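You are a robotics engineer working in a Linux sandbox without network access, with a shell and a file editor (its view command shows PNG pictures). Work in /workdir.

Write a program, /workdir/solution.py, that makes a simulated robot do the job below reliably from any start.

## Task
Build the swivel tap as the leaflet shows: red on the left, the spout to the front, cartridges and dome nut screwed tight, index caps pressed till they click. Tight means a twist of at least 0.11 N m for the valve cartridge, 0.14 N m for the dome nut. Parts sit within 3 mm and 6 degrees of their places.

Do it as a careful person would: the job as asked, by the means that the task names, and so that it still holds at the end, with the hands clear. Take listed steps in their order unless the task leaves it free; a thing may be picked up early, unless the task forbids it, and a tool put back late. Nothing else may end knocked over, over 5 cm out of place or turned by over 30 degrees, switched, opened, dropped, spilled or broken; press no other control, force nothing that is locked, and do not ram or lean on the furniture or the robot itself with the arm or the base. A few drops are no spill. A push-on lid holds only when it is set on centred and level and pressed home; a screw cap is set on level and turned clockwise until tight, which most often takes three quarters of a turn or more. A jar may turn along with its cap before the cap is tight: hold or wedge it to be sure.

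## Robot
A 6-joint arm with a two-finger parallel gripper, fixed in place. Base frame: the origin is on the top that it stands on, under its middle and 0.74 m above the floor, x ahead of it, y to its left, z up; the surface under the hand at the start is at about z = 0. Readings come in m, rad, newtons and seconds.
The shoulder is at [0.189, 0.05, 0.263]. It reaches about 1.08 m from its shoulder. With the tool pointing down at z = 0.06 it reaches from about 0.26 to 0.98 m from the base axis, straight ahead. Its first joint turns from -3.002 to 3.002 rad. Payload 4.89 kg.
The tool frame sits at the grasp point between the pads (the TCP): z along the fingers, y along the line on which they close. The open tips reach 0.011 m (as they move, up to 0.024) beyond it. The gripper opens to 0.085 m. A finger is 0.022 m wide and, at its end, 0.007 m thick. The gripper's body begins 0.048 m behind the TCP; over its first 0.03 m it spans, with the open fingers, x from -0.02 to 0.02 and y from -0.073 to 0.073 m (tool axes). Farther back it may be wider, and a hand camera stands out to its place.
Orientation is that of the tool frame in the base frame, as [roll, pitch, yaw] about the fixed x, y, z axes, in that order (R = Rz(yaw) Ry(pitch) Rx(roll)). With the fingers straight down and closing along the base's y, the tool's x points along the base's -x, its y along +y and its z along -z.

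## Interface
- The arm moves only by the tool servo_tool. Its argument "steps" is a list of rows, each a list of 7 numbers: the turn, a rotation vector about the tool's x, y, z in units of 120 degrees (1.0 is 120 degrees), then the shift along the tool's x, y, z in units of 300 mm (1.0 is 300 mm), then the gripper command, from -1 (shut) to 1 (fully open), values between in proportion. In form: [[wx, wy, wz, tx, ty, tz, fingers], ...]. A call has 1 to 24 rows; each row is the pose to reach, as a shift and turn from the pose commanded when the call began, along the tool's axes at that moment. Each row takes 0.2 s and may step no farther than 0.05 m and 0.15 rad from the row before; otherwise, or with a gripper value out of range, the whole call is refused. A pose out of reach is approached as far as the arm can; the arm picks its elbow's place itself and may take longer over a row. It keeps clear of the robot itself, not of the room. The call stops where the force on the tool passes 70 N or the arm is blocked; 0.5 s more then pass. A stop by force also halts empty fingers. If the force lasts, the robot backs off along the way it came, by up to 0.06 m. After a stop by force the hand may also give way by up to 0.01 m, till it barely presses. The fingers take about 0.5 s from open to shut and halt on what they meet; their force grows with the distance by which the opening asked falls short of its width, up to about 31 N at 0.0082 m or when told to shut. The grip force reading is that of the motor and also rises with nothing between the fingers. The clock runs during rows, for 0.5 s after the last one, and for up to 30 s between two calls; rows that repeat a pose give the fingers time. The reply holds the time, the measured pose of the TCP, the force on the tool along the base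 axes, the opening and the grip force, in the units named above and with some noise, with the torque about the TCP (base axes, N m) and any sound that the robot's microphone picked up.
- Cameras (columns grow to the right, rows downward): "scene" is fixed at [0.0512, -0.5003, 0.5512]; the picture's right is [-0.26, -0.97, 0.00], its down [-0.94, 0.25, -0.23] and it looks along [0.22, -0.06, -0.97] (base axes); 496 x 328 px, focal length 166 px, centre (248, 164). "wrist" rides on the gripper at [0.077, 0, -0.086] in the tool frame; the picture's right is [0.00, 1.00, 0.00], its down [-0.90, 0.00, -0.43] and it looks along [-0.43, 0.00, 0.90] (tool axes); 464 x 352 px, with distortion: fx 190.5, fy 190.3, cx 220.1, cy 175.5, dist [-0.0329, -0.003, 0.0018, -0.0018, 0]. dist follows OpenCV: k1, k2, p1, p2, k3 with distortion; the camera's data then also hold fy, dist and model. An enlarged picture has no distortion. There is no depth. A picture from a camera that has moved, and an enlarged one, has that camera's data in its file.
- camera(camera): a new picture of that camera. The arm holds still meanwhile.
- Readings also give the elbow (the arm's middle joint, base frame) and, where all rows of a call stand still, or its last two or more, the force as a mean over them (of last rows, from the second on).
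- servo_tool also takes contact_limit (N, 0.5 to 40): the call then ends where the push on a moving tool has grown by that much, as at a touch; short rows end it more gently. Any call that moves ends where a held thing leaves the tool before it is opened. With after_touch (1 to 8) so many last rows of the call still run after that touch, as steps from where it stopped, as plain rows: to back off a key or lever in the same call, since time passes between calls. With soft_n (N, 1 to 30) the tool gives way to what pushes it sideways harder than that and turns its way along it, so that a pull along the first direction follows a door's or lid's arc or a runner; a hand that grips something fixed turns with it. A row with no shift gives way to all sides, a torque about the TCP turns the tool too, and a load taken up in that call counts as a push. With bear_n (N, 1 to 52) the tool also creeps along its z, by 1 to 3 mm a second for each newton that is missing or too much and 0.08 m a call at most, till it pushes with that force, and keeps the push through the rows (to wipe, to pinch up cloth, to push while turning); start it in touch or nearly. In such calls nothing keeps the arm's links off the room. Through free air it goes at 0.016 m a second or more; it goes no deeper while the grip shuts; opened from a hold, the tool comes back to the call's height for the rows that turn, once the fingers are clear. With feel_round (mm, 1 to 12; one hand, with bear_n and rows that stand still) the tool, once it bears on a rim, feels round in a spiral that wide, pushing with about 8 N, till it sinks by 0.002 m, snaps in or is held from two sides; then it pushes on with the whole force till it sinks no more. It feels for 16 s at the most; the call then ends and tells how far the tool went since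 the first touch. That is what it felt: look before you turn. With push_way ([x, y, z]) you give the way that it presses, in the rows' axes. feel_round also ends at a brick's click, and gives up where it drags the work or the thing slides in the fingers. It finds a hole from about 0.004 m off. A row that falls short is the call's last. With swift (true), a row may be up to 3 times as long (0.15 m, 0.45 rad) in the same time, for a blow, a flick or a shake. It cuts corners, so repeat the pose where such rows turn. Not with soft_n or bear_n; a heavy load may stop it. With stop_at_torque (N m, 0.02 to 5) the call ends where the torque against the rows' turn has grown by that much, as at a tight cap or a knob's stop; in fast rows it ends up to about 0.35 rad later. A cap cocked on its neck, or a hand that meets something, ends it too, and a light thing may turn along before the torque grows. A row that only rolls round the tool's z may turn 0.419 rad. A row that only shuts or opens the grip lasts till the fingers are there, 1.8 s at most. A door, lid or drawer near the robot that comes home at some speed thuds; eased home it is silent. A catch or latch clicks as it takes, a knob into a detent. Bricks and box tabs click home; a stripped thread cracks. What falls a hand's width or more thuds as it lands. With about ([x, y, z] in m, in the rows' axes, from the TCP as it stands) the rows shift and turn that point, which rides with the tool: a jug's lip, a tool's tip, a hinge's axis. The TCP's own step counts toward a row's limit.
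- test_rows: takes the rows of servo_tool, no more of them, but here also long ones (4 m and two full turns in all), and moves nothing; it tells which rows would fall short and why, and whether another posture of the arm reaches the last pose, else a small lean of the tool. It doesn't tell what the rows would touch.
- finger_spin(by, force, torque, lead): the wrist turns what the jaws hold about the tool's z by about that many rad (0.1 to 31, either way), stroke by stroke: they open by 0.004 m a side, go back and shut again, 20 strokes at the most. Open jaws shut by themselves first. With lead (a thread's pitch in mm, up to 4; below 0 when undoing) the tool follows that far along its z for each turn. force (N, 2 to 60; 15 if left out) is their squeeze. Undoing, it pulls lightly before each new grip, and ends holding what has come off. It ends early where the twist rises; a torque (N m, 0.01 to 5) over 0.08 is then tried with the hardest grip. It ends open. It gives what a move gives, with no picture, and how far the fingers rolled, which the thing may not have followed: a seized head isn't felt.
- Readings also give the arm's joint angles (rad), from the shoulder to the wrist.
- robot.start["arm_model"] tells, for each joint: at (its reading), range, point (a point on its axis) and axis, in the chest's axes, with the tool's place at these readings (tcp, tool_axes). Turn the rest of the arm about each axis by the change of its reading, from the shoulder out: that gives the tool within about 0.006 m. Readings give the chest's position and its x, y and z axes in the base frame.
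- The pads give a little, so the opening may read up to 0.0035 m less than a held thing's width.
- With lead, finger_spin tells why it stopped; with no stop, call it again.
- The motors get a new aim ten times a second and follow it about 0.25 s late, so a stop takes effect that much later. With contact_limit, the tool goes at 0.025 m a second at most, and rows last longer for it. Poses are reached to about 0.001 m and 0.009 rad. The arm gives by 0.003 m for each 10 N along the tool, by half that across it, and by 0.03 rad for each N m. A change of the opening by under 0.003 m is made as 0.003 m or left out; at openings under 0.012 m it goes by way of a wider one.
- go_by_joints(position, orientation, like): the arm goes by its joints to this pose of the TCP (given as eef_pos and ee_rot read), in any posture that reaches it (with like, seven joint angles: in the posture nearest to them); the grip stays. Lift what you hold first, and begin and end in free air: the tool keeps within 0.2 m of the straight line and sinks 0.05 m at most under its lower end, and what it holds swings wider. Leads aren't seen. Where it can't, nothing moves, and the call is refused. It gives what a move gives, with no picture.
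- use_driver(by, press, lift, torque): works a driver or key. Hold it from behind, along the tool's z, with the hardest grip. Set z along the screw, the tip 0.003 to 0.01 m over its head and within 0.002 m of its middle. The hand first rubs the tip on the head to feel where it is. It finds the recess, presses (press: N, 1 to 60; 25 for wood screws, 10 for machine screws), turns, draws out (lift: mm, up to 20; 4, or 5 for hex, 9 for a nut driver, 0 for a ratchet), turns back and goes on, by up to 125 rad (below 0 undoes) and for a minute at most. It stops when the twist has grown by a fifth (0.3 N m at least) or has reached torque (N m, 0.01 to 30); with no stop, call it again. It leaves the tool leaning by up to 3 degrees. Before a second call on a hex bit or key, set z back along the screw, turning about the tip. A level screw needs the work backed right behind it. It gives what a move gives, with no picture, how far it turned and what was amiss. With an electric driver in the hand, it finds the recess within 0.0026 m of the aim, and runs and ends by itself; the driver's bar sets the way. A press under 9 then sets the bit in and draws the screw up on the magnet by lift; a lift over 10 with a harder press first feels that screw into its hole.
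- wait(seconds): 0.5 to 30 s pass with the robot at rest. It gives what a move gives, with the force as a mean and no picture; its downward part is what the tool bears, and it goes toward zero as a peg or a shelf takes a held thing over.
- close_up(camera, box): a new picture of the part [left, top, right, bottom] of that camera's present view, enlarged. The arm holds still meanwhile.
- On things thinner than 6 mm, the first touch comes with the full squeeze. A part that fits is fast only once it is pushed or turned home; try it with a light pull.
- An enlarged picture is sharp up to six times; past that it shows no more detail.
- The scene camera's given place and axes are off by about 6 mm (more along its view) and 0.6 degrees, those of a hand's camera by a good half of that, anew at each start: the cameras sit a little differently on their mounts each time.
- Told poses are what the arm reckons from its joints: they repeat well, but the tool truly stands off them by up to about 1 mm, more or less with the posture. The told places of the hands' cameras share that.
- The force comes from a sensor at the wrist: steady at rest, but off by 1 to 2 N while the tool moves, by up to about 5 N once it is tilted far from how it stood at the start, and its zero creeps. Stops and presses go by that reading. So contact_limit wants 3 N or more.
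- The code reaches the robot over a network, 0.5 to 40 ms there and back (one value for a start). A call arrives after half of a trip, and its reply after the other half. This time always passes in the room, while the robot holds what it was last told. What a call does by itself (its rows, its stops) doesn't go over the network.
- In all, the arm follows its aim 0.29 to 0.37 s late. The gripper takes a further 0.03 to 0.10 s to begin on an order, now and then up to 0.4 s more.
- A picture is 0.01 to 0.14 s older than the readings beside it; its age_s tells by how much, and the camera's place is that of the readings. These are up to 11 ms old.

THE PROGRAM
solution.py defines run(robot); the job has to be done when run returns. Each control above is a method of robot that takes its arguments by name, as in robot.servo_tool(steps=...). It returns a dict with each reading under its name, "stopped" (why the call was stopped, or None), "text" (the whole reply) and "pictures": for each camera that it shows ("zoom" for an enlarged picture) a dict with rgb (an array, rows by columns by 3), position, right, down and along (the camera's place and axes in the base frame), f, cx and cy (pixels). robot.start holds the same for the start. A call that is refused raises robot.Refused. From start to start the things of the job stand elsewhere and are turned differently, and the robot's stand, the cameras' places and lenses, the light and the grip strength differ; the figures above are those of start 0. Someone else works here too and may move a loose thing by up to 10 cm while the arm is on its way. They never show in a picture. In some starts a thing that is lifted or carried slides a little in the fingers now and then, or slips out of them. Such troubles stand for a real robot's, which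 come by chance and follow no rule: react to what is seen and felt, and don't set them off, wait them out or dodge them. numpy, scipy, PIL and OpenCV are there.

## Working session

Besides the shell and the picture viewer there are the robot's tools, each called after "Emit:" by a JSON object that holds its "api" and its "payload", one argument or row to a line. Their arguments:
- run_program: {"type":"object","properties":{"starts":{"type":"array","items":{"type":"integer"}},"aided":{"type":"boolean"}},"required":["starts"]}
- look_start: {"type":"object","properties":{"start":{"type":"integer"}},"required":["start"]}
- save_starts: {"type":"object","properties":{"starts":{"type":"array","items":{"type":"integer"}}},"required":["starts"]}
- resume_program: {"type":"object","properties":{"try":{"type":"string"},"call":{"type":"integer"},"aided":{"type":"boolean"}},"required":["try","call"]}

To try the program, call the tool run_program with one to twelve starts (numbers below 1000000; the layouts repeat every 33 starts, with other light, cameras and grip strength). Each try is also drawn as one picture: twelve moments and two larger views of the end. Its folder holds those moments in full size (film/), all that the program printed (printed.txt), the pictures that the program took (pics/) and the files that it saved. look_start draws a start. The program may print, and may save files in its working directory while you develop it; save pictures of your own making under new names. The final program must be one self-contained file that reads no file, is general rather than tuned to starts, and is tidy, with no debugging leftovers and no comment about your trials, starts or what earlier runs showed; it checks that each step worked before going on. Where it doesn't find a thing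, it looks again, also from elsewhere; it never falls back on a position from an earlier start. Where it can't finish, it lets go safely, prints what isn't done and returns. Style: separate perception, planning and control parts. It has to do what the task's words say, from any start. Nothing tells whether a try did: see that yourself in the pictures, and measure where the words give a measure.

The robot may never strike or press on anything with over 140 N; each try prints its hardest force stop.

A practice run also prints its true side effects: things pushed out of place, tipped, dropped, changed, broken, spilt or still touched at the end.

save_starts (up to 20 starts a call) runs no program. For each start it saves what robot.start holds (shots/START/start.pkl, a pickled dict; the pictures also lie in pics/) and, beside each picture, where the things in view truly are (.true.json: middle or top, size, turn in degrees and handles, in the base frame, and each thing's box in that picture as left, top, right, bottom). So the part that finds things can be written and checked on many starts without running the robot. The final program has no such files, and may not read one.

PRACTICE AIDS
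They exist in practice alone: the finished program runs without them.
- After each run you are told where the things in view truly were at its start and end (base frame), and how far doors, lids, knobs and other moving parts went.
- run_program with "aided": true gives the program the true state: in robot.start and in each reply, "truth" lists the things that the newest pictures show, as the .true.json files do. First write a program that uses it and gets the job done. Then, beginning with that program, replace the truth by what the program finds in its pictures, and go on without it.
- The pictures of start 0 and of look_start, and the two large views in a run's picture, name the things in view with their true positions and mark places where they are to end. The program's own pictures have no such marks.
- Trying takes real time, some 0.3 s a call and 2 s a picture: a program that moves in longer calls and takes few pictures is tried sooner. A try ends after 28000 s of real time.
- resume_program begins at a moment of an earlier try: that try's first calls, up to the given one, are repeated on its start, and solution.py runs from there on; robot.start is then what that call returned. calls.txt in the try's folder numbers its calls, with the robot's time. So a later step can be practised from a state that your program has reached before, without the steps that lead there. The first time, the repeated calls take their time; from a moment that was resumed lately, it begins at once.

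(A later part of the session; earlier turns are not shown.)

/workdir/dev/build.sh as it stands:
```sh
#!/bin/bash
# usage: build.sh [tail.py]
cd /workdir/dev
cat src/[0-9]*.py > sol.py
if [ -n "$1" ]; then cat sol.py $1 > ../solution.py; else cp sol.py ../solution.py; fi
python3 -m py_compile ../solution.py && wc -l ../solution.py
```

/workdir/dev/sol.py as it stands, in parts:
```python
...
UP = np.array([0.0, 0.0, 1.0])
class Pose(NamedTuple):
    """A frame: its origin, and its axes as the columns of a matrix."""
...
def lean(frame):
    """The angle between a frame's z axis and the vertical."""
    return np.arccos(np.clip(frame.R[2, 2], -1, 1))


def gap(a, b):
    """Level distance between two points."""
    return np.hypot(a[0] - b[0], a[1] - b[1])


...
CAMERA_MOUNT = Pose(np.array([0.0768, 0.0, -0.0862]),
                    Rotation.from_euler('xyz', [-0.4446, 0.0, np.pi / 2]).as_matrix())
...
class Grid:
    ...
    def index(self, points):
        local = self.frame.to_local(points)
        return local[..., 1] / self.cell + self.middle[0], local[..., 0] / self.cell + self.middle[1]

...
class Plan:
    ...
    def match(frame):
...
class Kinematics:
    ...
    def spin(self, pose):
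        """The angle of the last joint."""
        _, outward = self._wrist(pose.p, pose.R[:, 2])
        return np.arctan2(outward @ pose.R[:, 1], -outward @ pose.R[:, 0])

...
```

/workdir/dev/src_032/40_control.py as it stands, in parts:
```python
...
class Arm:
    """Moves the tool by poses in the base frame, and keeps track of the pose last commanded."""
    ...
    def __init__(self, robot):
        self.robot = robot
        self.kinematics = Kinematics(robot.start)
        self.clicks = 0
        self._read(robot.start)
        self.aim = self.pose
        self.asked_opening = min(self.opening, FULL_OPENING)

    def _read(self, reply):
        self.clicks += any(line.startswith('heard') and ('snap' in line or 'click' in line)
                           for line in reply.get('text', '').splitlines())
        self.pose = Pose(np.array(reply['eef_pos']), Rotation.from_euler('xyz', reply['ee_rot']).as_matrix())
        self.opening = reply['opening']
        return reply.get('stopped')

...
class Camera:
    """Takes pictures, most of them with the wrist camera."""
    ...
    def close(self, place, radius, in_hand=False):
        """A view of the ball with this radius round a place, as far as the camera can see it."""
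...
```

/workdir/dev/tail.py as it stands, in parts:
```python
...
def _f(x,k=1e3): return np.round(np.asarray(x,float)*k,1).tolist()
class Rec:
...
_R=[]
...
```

View /workdir/tmp/a.png

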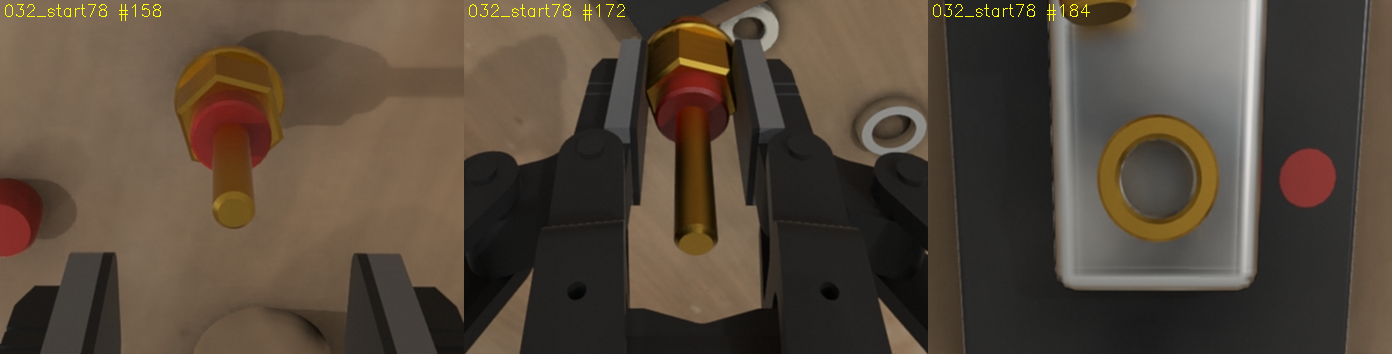

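```bash
cd /workdir; for r in 019_start3 026_start6; do echo == $r; grep -B12 -A3 -m1 "shut on nothing" runs/$r/log.txt | awk '{$1=$1};1' | cut -c1-190; done; python3 - <<'E'
import glob,re
# every cartridge set-on: grip width before, last touch, result of the first spin
rows=[]
for f in sorted(glob.glob('/workdir/runs/0[1-3]*/log.txt')):
    L=open(f).read().split('\n')
    for i,l in enumerate(L):
        if re.match(r'\s+fasten <(red|blue) cartridge',l):
            prev=[x for x in L[max(0,i-12):i] if re.match(r'\s+#\d+ \d+s servo',x)]
            nxt=[x for x in L[i:i+6] if 'finger' in x and '#' in x]
            if len(prev)<2 or not nxt: continue
            g=lambda x:(float(re.search(r'\] F',x) and re.search(r', ([\d.]+)\] F',x)[1]),float(re.search(r' w ([\d.]+)',x)[1]))
            rows.append((f.split('/')[3],g(prev[-2])[1],*g(prev[-1]),'nothing' in nxt[0],re.search(r'rolled: ([\d.]+)',nxt[-1])[1] if 'rolled' in nxt[-1] else ''))
print(len(rows))
for r in rows:
    if r[4] or abs(r[1]-r[3])>0.8 or r[2]>107.2: print(r)
E
```

```text
== 019_start3
line_up <red cartridge [523.9, -131.5, 62.0] lean 0.0 yaw -90.0 s 1.00>
look_closely #69 <red cartridge [523.4, -131.3, 151.8] lean 0.4 yaw 30.1 s 1.00> -> <red cartridge [528.1, -127.1, 150.1] lean 3.1 yaw 30.2 s 0.61> 0.3s
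truth valve cartridge [0.524, -0.132, 0.187] -1.0 0
#70 93s servo_ 5 [521.9, -135.4, 191.5] F [0.2, 0.6, -1.4] w 22.0 30.2
look_closely #71 <red cartridge [524.4, -131.1, 150.7] lean 0.2 yaw 30.0 s 1.00> -> <red cartridge [526.6, -139.6, 147.6] lean 3.3 yaw 30.1 s 0.64> 0.3s
truth valve cartridge [0.523, -0.136, 0.188] -1.0 3
#72 95s servo_ 5 [520.3, -128.9, 191.8] F [-0.2, 0.2, -1.0] w 22.0 30.8
look_closely #73 <red cartridge [523.6, -131.2, 147.6] lean 0.2 yaw 30.1 s 1.00> -> <red cartridge [523.7, -131.2, 147.6] lean 0.2 yaw 30.1 s 0.67> 0.2s
truth valve cartridge [0.521, -0.129, 0.188] -1.0 6
#74 99s servo_ 12 {'contact_limit': 6} [520.3, -129.1, 122.3] F [0.1, 0.3, -0.8] w 22.0 30.5
#75 100s servo_ 5 {'contact_limit': 6} [520.3, -129.1, 112.7] F [0.0, 0.2, 0.3] w 22.0 30.5 stopped in row 5: the force on the tool changed by as much as was asked; the commanded pose now li
fasten <red cartridge [523.9, -131.5, 62.0] lean 0.0 yaw -90.0 s 1.00>
#76 120s finger 0 {'by': 14.0, 'force': 20, 'torque': 0.2, 'lead': 2.0} [520.2, -129.1, 109.2] F [0.1, 0.6, -0.3] w 0.0 24.8 fingers rolled: 2.618 the grip shut on nothing
#77 123s finger 0 {'by': 14.0, 'force': 20, 'torque': 0.2, 'lead': 2.0} [520.2, -129.2, 109.2] F [0.1, 0.2, -0.5] w 0.0 24.7 fingers rolled: 0.0 the jaws are shut, and hold nothing
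#78 125s finger 0 {'by': 14.0, 'force': 20, 'torque': 0.2, 'lead': 2.0} [520.2, -129.1, 109.2] F [0.1, 0.5, -0.1] w 0.0 24.6 fingers rolled: 0.0 the jaws are shut, and hold nothing
#79 127s finger 0 {'by': 14.0, 'force': 20, 'torque': 0.2, 'lead': 2.0} [520.2, -129.2, 109.2] F [0.2, 0.3, -0.4] w 0.0 25.0 fingers rolled: 0.0 the jaws are shut, and hold nothing
== 026_start6
#178 274s servo_ 5 [720.8, 235.3, 118.6] F [0.1, 0.0, -0.6] w 21.9 37.0
set_on <red cartridge [596.8, 287.6, 62.0] lean 0.0 yaw 135.0 s 1.00>
#180 276s servo_ 8 [597.0, 287.5, 190.4] F [0.5, -0.2, -0.9] w 21.9 36.6
go #180 -> <opt 0.01 [596.8, 287.6, 190.9] > 0.0s
line_up <red cartridge [596.8, 287.6, 62.0] lean 0.0 yaw 135.0 s 1.00>
held #181 <red cartridge [596.9, 287.3, 151.5] lean 0.3 yaw -44.8 s 1.00> -> <red cartridge [596.7, 287.0, 151.7] lean 1.2 yaw -44.8 s 0.96> moved [0.3, -0.3, -0.2]
#182 280s servo_ 13 {'contact_limit': 6} [597.4, 287.6, 117.6] F [-0.5, -0.2, -0.3] w 21.9 36.7
#183 281s servo_ 2 [597.1, 288.5, 117.2] F [0.0, 0.0, -1.1] w 21.9 36.7
#184 282s servo_ 2 [597.1, 288.5, 117.2] F [0.0, -0.2, -1.1] w 21.9 36.9
#185 283s servo_ 2 [597.1, 288.4, 117.9] F [0.4, -0.4, -0.9] w 21.9 36.5
#186 284s servo_ 5 {'contact_limit': 6} [596.9, 288.3, 108.7] F [-2.6, 0.6, -1.2] w 21.9 36.7 stopped in row 5: the force on the tool changed by as much as was asked; the commanded pose now 
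fasten <red cartridge [596.8, 287.6, 62.0] lean 0.0 yaw 135.0 s 1.00>
#187 305s finger 0 {'by': 14.0, 'force': 20, 'torque': 0.2, 'lead': 2.0} [596.7, 279.6, 111.8] F [0.0, -0.9, -0.3] w 0.0 29.3 fingers rolled: 2.618 the grip shut on nothing
!! fasten it got lost while it was turned
recover <red cartridge [596.8, 287.6, 62.0] lean 0.0 yaw 135.0 s 1.00>
let_go
119
('019_start0', 25.0, 107.3, 25.0, False, '4.904')
('019_start1', 22.0, 107.4, 22.0, False, '4.555')
('019_start11', 24.0, 107.5, 24.0, False, '4.73')
('019_start3', 22.0, 112.7, 22.0, True, '0.0')
('019_start4', 24.4, 107.5, 22.4, False, '4.765')
('019_start6', 21.9, 109.1, 21.9, False, '4.747')
('019_start7', 23.6, 107.9, 22.4, False, '4.695')
('020_start0', 25.0, 107.4, 24.3, False, '4.73')
('020_start10', 22.1, 109.9, 22.1, False, '4.695')
('020_start13', 24.4, 107.1, 22.0, False, '4.73')
('020_start19', 22.0, 110.2, 22.0, False, '4.712')
('020_start2', 24.4, 107.1, 22.1, False, '4.59')
('020_start3', 24.0, 106.8, 22.0, False, '4.381')
('020_start3', 17.5, 124.4, 17.5, False, '4.73')
('020_start8', 24.1, 107.0, 21.8, False, '4.59')
('021_start10', 22.1, 110.0, 22.1, False, '4.695')
('021_start14', 24.3, 107.1, 21.9, False, '4.782')
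('021_start15', 24.1, 107.4, 23.8, False, '4.555')
('021_start17', 24.2, 107.1, 21.8, False, '4.381')
('021_start18', 24.5, 106.8, 22.3, False, '4.398')
('021_start7', 23.6, 107.5, 22.4, False, '4.712')
('021_start8', 24.1, 107.4, 22.6, False, '4.765')
('022_start8', 21.8, 107.4, 21.8, False, '4.765')
('023_start35', 24.5, 107.0, 21.9, False, '4.398')
('023_start42', 24.7, 107.3, 24.4, False, '4.381')
('023_start49', 23.5, 106.9, 21.9, False, '4.73')
('023_start49', 24.0, 107.1, 21.9, False, '4.555')
('026_start1', 18.0, 124.6, 18.0, False, '4.992')
('026_start1', 24.4, 107.4, 22.4, False, '4.712')
('026_start11', 24.0, 107.6, 22.4, False, '4.73')
('026_start11', 24.3, 106.9, 22.4, False, '4.381')
('026_start6', 21.9, 108.7, 21.9, True, '2.618')
('026_start6', 24.3, 106.2, 21.9, False, '4.398')
('026_start6', 24.3, 106.4, 22.5, False, '4.573')
('027_start11', 24.3, 107.2, 22.4, False, '4.555')
('027_start15', 24.1, 106.9, 22.0, False, '4.747')
('028_start36', 23.9, 106.8, 22.0, False, '4.381')
('028_start41', 22.5, 107.4, 22.5, False, '4.712')
('028_start41', 24.0, 107.2, 23.2, False, '4.974')
('028_start43', 24.7, 107.3, 24.7, False, '4.73')
('028_start46', 22.1, 109.4, 22.1, False, '4.765')
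('028_start46', 17.5, 122.3, 17.5, False, '5.201')
('031_start71', 24.5, 107.1, 22.0, False, '4.712')
('031_start73', 23.6, 108.0, 21.9, False, '4.747')
('032_start73', 23.6, 107.2, 22.4, False, '4.381')
('032_start76', 24.4, 106.9, 23.2, False, '4.712')
('032_start78', 24.5, 107.4, 22.1, True, '2.618')
('032_start82', 23.9, 107.0, 22.5, False, '4.381')
```

```bash
cd /workdir; sed -n 186,189p runs/026_start6/calls.txt; cat > dev/exp_spin.py <<'E'


def run(robot):
    robot=Rec(robot); _R[:]=[robot]; arm=Arm(robot); cam=Camera.__new__(Camera); cam.robot=robot; cam.arm=arm; cam.mount=CAMERA_MOUNT
    cam.lens=dict(rgb=np.zeros((352,464,3)),f=190.5,cx=220.1,cy=175.5); arm.asked_opening=0
    def snap(tag):
        cam.close(arm.pose.p+0.0*UP,0.045,True); T=[(u['centre'],u['yaw'],u['tilt']) for u in robot.truth if 'cartr' in u['name'] and gap(u['centre'],arm.pose.p)<0.1]
        print(tag,_f(arm.pose.p),round(np.degrees(lean(Pose(0,-arm.pose.R))),2),round(np.degrees(arm.kinematics.spin(arm.pose))),_f(arm.opening),T)
    snap('start')
    for k in range(3):
        r=robot.finger_spin(by=(0.5,2.0,2.6)[k],force=20,torque=0.2,lead=2.0); arm._read(r); print(r['t'],r['stopped']); snap('spin')
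E
sed -i 's/self.kinematics = Kinematics(robot.start)/self.kinematics = Kinematics(robot.start)/' dev/src/40_control.py; cat dev/trace.py dev/exp_spin.py > dev/tail.py; dev/build.sh tail.py; cat dev/probe.py | head -20
```

```text
186 282.6 s servo_tool
187 284.2 s servo_tool
188 305.1 s finger_spin
189 306.1 s servo_tool
2311 ../solution.py
PARTS={(0.3177, -0.2953): [('valve shroud', [0.479, -0.86, 0.03], None), ('valve shroud', [0.139, -0.383, 0.03], None), ('swivel spout', [-0.038, -0.418, 0.068], 149.0), ('valve cartridge', [0.012, -0.481, 0.044], None), ('valve cartridge', [0.046, -0.524, 0.044], None), ('index cap', [0.166, -0.617, 0.03], None), ('dome nut', [0.136, -0.289, 0.03], None)], (-0.1954, -0.7508): [('base ring', [0.293, -0.952, 0.03], None), ('valve shroud', [0.016, -0.353, 0.03], None), ('valve shroud', [0.094, -0.525, 0.03], None), ('fluted handle', [0.196, -0.147, 0.03], None)], (0.3833, 0.3531): [('base ring', [0.352, 0.111, 0.03], None), ('swivel spout', [0.199, -0.097, 0.052000000000000005], -13.0), ('valve cartridge', [0.22, -0.214, 0.044], None), ('valve cartridge', [0.272, -0.23, 0.044], None)], (0.5403, -0.2517): [('fluted handle', [0.548, -0.772, 0.03], None), ('valve shroud', [0.195, -0.399, 0.03], None), ('swivel spout', [0.019, -0.372, 0.068], 154.0), ('valve cartridge', [0.074, -0.43, 0.044], None), ('valve cartridge', [0.112, -0.47, 0.044], None), ('dome nut', [0.171, -0.252, 0.03], None)], (0.2725, -0.5543): [('valve shroud', [0.221, -0.097, 0.03], None), ('fluted handle', [0.964, -0.309, 0.03], None), ('dome nut', [0.293, -0.154, 0.03], None)], (0.4613, -0.1851): [('base ring', [0.97, -0.119, 0.03], None), ('valve shroud', [0.346, -0.001, 0.03], None), ('fluted handle', [0.235, -0.136, 0.03], None)], (0.5376, -0.2795): [('swivel spout',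 [0.152, -0.314, 0.052000000000000005], -1.0), ('dome nut', [0.288, -0.186, 0.03], None)]}
def run(robot):
    arm=Arm(robot); kin=arm.kinematics; f=open('log.txt','w')
    def T(*goals):
        poses,start=[],arm.aim
        for g in goals: poses+=kin.path(start,g,24//len(goals)+1)[1:]; start=g
        try: return robot.test_rows(steps=arm._rows(poses))['text']
        except robot.Refused as e: return 'REFUSED '+str(e)
    body,_=find_body(View(robot.start['pictures']['scene']))
    G=kin.with_spin(point(body.p,0.3),-UP,0.0)
    if arm.can_reach(G): arm.travel(G)
    else:
        r=robot.go_by_joints(position=list(G.p),orientation=list(Rotation.from_matrix(G.R).as_euler('xyz'))); arm._read(r); arm.aim=arm.pose
    key=min(PARTS,key=lambda k:gap(k,robot.start['eef_pos']))
    for n,pl,y0 in PARTS[key]:
      print(n,pl,y0,file=f)
      for tilt in(0,-10,10,-20,20,-30,30,-40,40):
        row=''; ok=0
        for yaw in (np.radians(np.arange(0,360,20)) if y0 is None else np.radians([y0,y0+180])):
            g=Pose(np.array(pl),tool_axes(yaw,np.radians(tilt)))
```

Emit:
{"api": "resume_program", "payload": {
  "try": "032_start78",
  "call": 179,
  "aided": true
}}

```text
start 78: the program ran to its end; ended at 308 s after 7 calls; force stops 0; side effects: none; picture: runs/033_start78/film.png
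truly, at the start (base frame, m): base ring middle [0.417, -0.117, 0.005], turned -117.0 degrees; valve shroud middle [0.596, -0.031, 0.015], turned -20.0 degrees; fluted handle middle [0.777, -0.375, 0.012], turned 135.0 degrees; base ring middle [0.844, -0.172, 0.005], turned -105.0 degrees; valve shroud middle [0.515, -0.427, 0.015], turned -125.0 degrees; fluted handle middle [0.369, -0.237, 0.012], turned -90.0 degrees; swivel spout middle [0.157, -0.369, 0.048], turned -155.0 degrees; valve cartridge middle [0.263, -0.418, 0.041], turned -175.0 degrees; index cap middle [0.549, -0.345, 0.006], turned -99.0 degrees; valve cartridge middle [0.318, -0.413, 0.041], turned -175.0 degrees; index cap middle [0.395, -0.322, 0.006], turned 163.0 degrees; dome nut middle [0.281, -0.256, 0.01], turned 137.0 degrees
truly, at the end (base frame, m): base ring middle [0.417, -0.117, 0.005], turned -117.0 degrees; valve shroud middle [0.596, -0.031, 0.015], turned -20.0 degrees; fluted handle middle [0.777, -0.375, 0.012], turned 135.0 degrees; valve shroud middle [0.515, -0.427, 0.015], turned -125.0 degrees; fluted handle middle [0.369, -0.237, 0.012], turned -90.0 degrees; bearing ring middle [0.719, -0.224, 0.005], turned -164.0 degrees; swivel spout middle [0.157, -0.369, 0.048], turned -155.0 degrees; valve cartridge middle [0.626, -0.218, 0.101], turned -172.0 degrees; index cap middle [0.549, -0.345, 0.006], turned -99.0 degrees; valve cartridge middle [0.318, -0.413, 0.041], turned -175.0 degrees; dome nut middle [0.281, -0.256, 0.01], turned 137.0 degrees; leaflet middle [0.55, -0.596, 0.133], turned -180.0 degrees; peg stand middle [0.243, -0.42, 0.027], turned -175.0 degrees
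start [626.8, -218.4, 107.2] 0.3 -4 22.1 [([0.626, -0.218, 0.103], 120.0, 0)]
278.1 None
spin [626.8, -218.3, 110.4] 0.3 25 32.9 [([0.626, -0.218, 0.103], 91.0, 0)]
286.4 None
spin [625.5, -218.8, 110.2] 0.21 140 32.9 [([0.626, -0.218, 0.102], -24.0, 0)]
308.0 None
spin [625.7, -217.9, 109.4] 0.34 109 32.9 [([0.626, -0.218, 0.101], -172.0, 0)]
```

```bash
cd /workdir; sed -i 's/for k in range(3):/for k in range(1):/; s/by=(0.5,2.0,2.6)\[k\]/by=14.0/; s/print(r\[.t.\],r\[.stopped.\])/print(r["text"])/' dev/exp_spin.py; sed -i "s/    snap('start')/    pass/" dev/exp_spin.py; cat dev/trace.py dev/exp_spin.py > dev/tail.py; dev/build.sh tail.py
```

```text
2311 ../solution.py
```

Emit:
{"api": "resume_program", "payload": {
  "try": "032_start78",
  "call": 179,
  "aided": true
}}

```text
start 78: the program ran to its end; ended at 292 s after 2 calls; force stops 0; side effects: none; picture: runs/034_start78/film.png
truly, at the start (base frame, m): base ring middle [0.417, -0.117, 0.005], turned -117.0 degrees; valve shroud middle [0.596, -0.031, 0.015], turned -20.0 degrees; fluted handle middle [0.777, -0.375, 0.012], turned 135.0 degrees; base ring middle [0.844, -0.172, 0.005], turned -105.0 degrees; valve shroud middle [0.515, -0.427, 0.015], turned -125.0 degrees; fluted handle middle [0.369, -0.237, 0.012], turned -90.0 degrees; swivel spout middle [0.157, -0.369, 0.048], turned -155.0 degrees; valve cartridge middle [0.263, -0.418, 0.041], turned -175.0 degrees; index cap middle [0.549, -0.345, 0.006], turned -99.0 degrees; valve cartridge middle [0.318, -0.413, 0.041], turned -175.0 degrees; index cap middle [0.395, -0.322, 0.006], turned 163.0 degrees; dome nut middle [0.281, -0.256, 0.01], turned 137.0 degrees
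truly, at the end (base frame, m): base ring middle [0.417, -0.117, 0.005], turned -117.0 degrees; valve shroud middle [0.596, -0.031, 0.015], turned -20.0 degrees; fluted handle middle [0.777, -0.375, 0.012], turned 135.0 degrees; valve shroud middle [0.515, -0.427, 0.015], turned -125.0 degrees; fluted handle middle [0.369, -0.237, 0.012], turned -90.0 degrees; bearing ring middle [0.719, -0.224, 0.005], turned -164.0 degrees; swivel spout middle [0.157, -0.369, 0.048], turned -155.0 degrees; valve cartridge middle [0.555, -0.237, 0.068], turned -86.0 degrees; index cap middle [0.549, -0.345, 0.006], turned -99.0 degrees; valve cartridge middle [0.318, -0.413, 0.041], turned -175.0 degrees; dome nut middle [0.281, -0.256, 0.01], turned 137.0 degrees; leaflet middle [0.55, -0.596, 0.133], turned -180.0 degrees; peg stand middle [0.243, -0.42, 0.027], turned -175.0 degrees
t: 292.4
eef_pos: [0.6269, -0.2169, 0.1065]
ee_rot: [3.138, 0.007, 3.138]
force: [0.5, -0.4, -1.0]
mean force: [0.53, -0.38, -0.82]
ft_torque: [0.07, 0.09, 0.0]
opening: 0.0
grip_force: 33.3
joint angles: [-0.592, 0.536, 0.0, 1.833, 2.37, 1.564, -0.586]
elbow: [0.2439, -0.1149, 0.6288]
chest position: [0.0, -0.0001, 0.2631]
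chest axes: [[1.0, 0.0, 0.0], [0.0, 1.0, 0.0], [0.0, 0.0, 1.0]]
fingers rolled: 2.618
strokes: 2
stopped: the grip shut on nothing
spin [626.9, -216.9, 106.5] 0.45 -34 0.0 [([0.555, -0.237, 0.068], -86.0, 99)]
```

```bash
cd /workdir; sed -i 's/by=14.0/by=2.618/; s/print(r\["text"\])/print(r["t"],r["stopped"],r["force"],r["ft_torque"])/' dev/exp_spin.py; cat dev/trace.py dev/exp_spin.py > dev/tail.py; dev/build.sh tail.py
```

```text
2311 ../solution.py
```

Emit:
{"api": "resume_program", "payload": {
  "try": "032_start78",
  "call": 179,
  "aided": true
}}

```text
start 78: the program ran to its end; ended at 281 s after 2 calls; force stops 0; side effects: none; picture: runs/035_start78/film.png
truly, at the start (base frame, m): base ring middle [0.417, -0.117, 0.005], turned -117.0 degrees; valve shroud middle [0.596, -0.031, 0.015], turned -20.0 degrees; fluted handle middle [0.777, -0.375, 0.012], turned 135.0 degrees; base ring middle [0.844, -0.172, 0.005], turned -105.0 degrees; valve shroud middle [0.515, -0.427, 0.015], turned -125.0 degrees; fluted handle middle [0.369, -0.237, 0.012], turned -90.0 degrees; swivel spout middle [0.157, -0.369, 0.048], turned -155.0 degrees; valve cartridge middle [0.263, -0.418, 0.041], turned -175.0 degrees; index cap middle [0.549, -0.345, 0.006], turned -99.0 degrees; valve cartridge middle [0.318, -0.413, 0.041], turned -175.0 degrees; index cap middle [0.395, -0.322, 0.006], turned 163.0 degrees; dome nut middle [0.281, -0.256, 0.01], turned 137.0 degrees
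truly, at the end (base frame, m): base ring middle [0.417, -0.117, 0.005], turned -117.0 degrees; valve shroud middle [0.596, -0.031, 0.015], turned -20.0 degrees; fluted handle middle [0.777, -0.375, 0.012], turned 135.0 degrees; valve shroud middle [0.515, -0.427, 0.015], turned -125.0 degrees; fluted handle middle [0.369, -0.237, 0.012], turned -90.0 degrees; bearing ring middle [0.719, -0.224, 0.005], turned -164.0 degrees; swivel spout middle [0.157, -0.369, 0.048], turned -155.0 degrees; valve cartridge middle [0.555, -0.237, 0.068], turned -86.0 degrees; index cap middle [0.549, -0.345, 0.006], turned -99.0 degrees; valve cartridge middle [0.318, -0.413, 0.041], turned -175.0 degrees; dome nut middle [0.281, -0.256, 0.01], turned 137.0 degrees; leaflet middle [0.55, -0.596, 0.133], turned -180.0 degrees; peg stand middle [0.243, -0.42, 0.027], turned -175.0 degrees
280.5 None [0.7, 0.2, -0.1] [-0.04, 0.11, 0.01]
spin [625.9, -217.9, 110.0] 0.25 146 32.9 [([0.555, -0.237, 0.068], -86.0, 99)]
```

View /workdir/runs/034_start78/film.png

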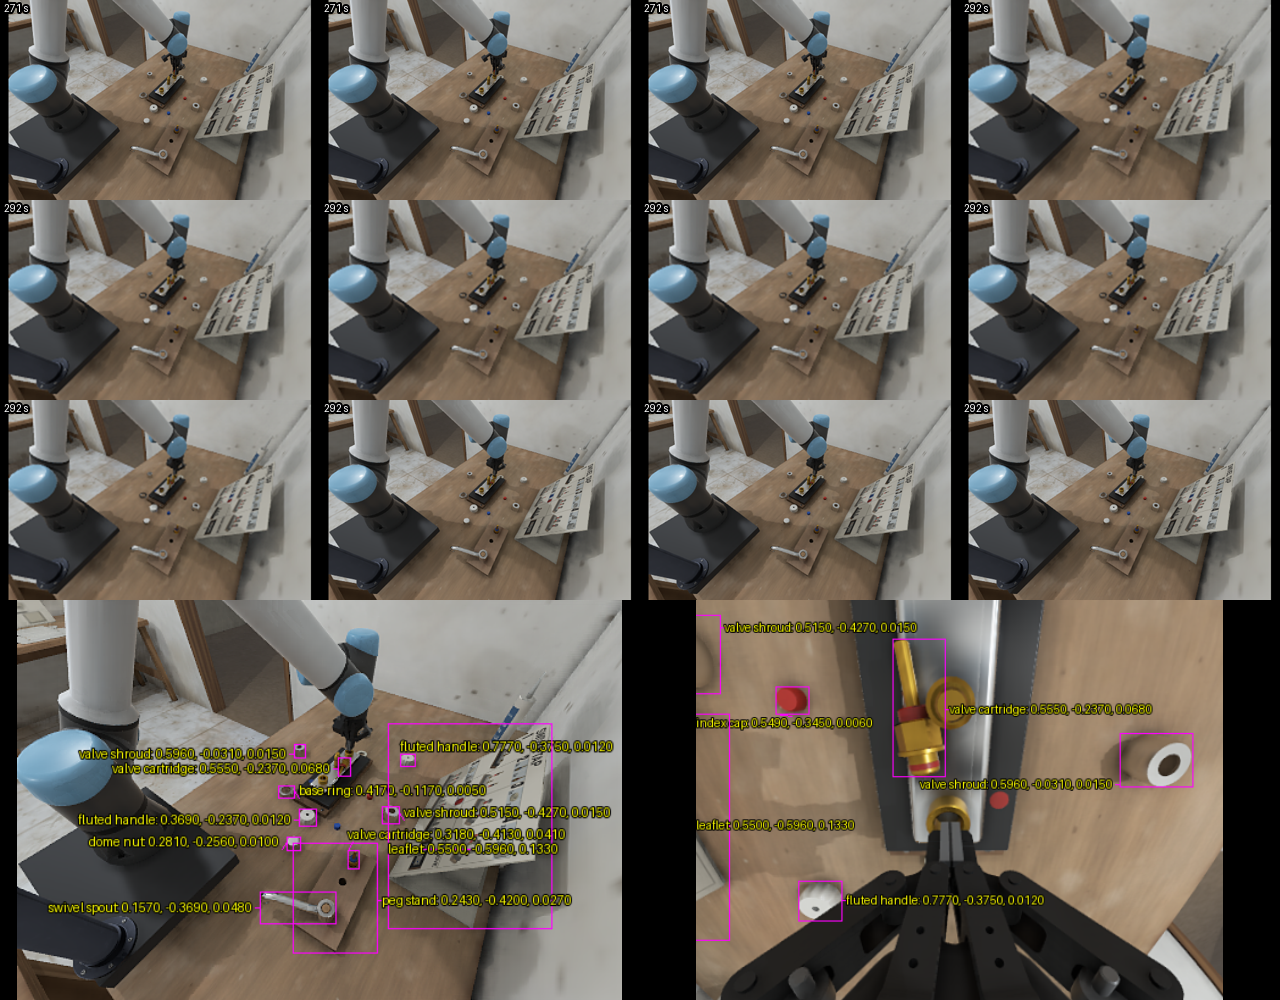

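```bash
cd /workdir; sed -i 's/by=2.618/by=1.5/' dev/exp_spin.py; cat dev/trace.py dev/exp_spin.py > dev/tail.py; dev/build.sh tail.py
```

```text
2311 ../solution.py
```

Emit:
{"api": "resume_program", "payload": {
  "try": "032_start78",
  "call": 179,
  "aided": true
}}

```text
start 78: the program ran to its end; ended at 280 s after 2 calls; force stops 0; side effects: none; picture: runs/036_start78/film.png
truly, at the start (base frame, m): base ring middle [0.417, -0.117, 0.005], turned -117.0 degrees; valve shroud middle [0.596, -0.031, 0.015], turned -20.0 degrees; fluted handle middle [0.777, -0.375, 0.012], turned 135.0 degrees; base ring middle [0.844, -0.172, 0.005], turned -105.0 degrees; valve shroud middle [0.515, -0.427, 0.015], turned -125.0 degrees; fluted handle middle [0.369, -0.237, 0.012], turned -90.0 degrees; swivel spout middle [0.157, -0.369, 0.048], turned -155.0 degrees; valve cartridge middle [0.263, -0.418, 0.041], turned -175.0 degrees; index cap middle [0.549, -0.345, 0.006], turned -99.0 degrees; valve cartridge middle [0.318, -0.413, 0.041], turned -175.0 degrees; index cap middle [0.395, -0.322, 0.006], turned 163.0 degrees; dome nut middle [0.281, -0.256, 0.01], turned 137.0 degrees
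truly, at the end (base frame, m): base ring middle [0.417, -0.117, 0.005], turned -117.0 degrees; valve shroud middle [0.596, -0.031, 0.015], turned -20.0 degrees; fluted handle middle [0.777, -0.375, 0.012], turned 135.0 degrees; base ring middle [0.844, -0.172, 0.005], turned -105.0 degrees; valve shroud middle [0.515, -0.427, 0.015], turned -125.0 degrees; fluted handle middle [0.369, -0.237, 0.012], turned -90.0 degrees; bearing ring middle [0.719, -0.224, 0.005], turned -164.0 degrees; swivel spout middle [0.157, -0.369, 0.048], turned -155.0 degrees; valve cartridge middle [0.626, -0.218, 0.103], turned 34.0 degrees; index cap middle [0.549, -0.345, 0.006], turned -99.0 degrees; valve cartridge middle [0.318, -0.413, 0.041], turned -175.0 degrees; dome nut middle [0.281, -0.256, 0.01], turned 137.0 degrees; leaflet middle [0.55, -0.596, 0.133], turned -180.0 degrees; peg stand middle [0.243, -0.42, 0.027], turned -175.0 degrees
279.6 None [0.5, 0.3, -0.6] [-0.06, 0.08, 0.01]
spin [626.4, -218.4, 110.0] 0.45 82 32.9 [([0.626, -0.218, 0.103], 34.0, 0)]
```

```bash
cd /workdir; python3 - <<'E'
s=open('dev/exp_spin.py').read()
a=s.index("    pass\n")
s=s[:a]+'''    r=robot.wait(seconds=12); arm._read(r); print(r['force']); snap('waited')
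    r=robot.finger_spin(by=2.618,force=20,torque=0.2,lead=2.0); arm._read(r); print(r['t'],r['stopped']); snap('spin')
'''
open('dev/exp_spin.py','w').write(s)
E
cat dev/trace.py dev/exp_spin.py > dev/tail.py; dev/build.sh tail.py
```

```text
2310 ../solution.py
```

Emit:
{"api": "resume_program", "payload": {
  "try": "032_start78",
  "call": 179,
  "aided": true
}}

```text
start 78: the program ran to its end; ended at 293 s after 4 calls; force stops 0; side effects: none; picture: runs/037_start78/film.png
truly, at the start (base frame, m): base ring middle [0.417, -0.117, 0.005], turned -117.0 degrees; valve shroud middle [0.596, -0.031, 0.015], turned -20.0 degrees; fluted handle middle [0.777, -0.375, 0.012], turned 135.0 degrees; base ring middle [0.844, -0.172, 0.005], turned -105.0 degrees; valve shroud middle [0.515, -0.427, 0.015], turned -125.0 degrees; fluted handle middle [0.369, -0.237, 0.012], turned -90.0 degrees; swivel spout middle [0.157, -0.369, 0.048], turned -155.0 degrees; valve cartridge middle [0.263, -0.418, 0.041], turned -175.0 degrees; index cap middle [0.549, -0.345, 0.006], turned -99.0 degrees; valve cartridge middle [0.318, -0.413, 0.041], turned -175.0 degrees; index cap middle [0.395, -0.322, 0.006], turned 163.0 degrees; dome nut middle [0.281, -0.256, 0.01], turned 137.0 degrees
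truly, at the end (base frame, m): base ring middle [0.417, -0.117, 0.005], turned -117.0 degrees; valve shroud middle [0.596, -0.031, 0.015], turned -20.0 degrees; fluted handle middle [0.777, -0.375, 0.012], turned 135.0 degrees; valve shroud middle [0.515, -0.427, 0.015], turned -125.0 degrees; fluted handle middle [0.369, -0.237, 0.012], turned -90.0 degrees; bearing ring middle [0.719, -0.224, 0.005], turned -164.0 degrees; swivel spout middle [0.157, -0.369, 0.048], turned -155.0 degrees; valve cartridge middle [0.626, -0.218, 0.103], turned -30.0 degrees; index cap middle [0.549, -0.345, 0.006], turned -99.0 degrees; valve cartridge middle [0.318, -0.413, 0.041], turned -175.0 degrees; dome nut middle [0.281, -0.256, 0.01], turned 137.0 degrees; leaflet middle [0.55, -0.596, 0.133], turned -180.0 degrees; peg stand middle [0.243, -0.42, 0.027], turned -175.0 degrees
[0.8, 0.0, -1.6]
waited [626.8, -218.5, 110.5] 0.41 -4 22.1 [([0.626, -0.218, 0.106], 120.0, 0)]
293.4 None
spin [626.0, -217.9, 110.0] 0.15 146 32.9 [([0.626, -0.218, 0.103], -30.0, 0)]
```

```bash
cd /workdir; ls; wc -l dev/src/*; cat dev/build.sh; ls runs | tail -20
```

```text
__pycache__
dev
pics
runs
shots
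solution.py
start0
tmp
    95 dev/src/00_head.py
   209 dev/src/10_kit.py
   160 dev/src/20_view.py
   249 dev/src/22_rims.py
   347 dev/src/24_parts.py
   177 dev/src/30_plan.py
   318 dev/src/32_choose.py
   174 dev/src/40_control.py
   493 dev/src/50_job.py
  2222 total
#!/bin/bash
# usage: build.sh [tail.py]
cd /workdir/dev
cat src/[0-9]*.py > sol.py
if [ -n "$1" ]; then cat sol.py $1 > ../solution.py; else cp sol.py ../solution.py; fi
python3 -m py_compile ../solution.py && wc -l ../solution.py
029_start45
030_start39
030_start45
031_start66
031_start67
031_start71
031_start73
031_start75
031_start78
032_start68
032_start71
032_start73
032_start76
032_start78
032_start82
033_start78
034_start78
035_start78
036_start78
037_start78
```

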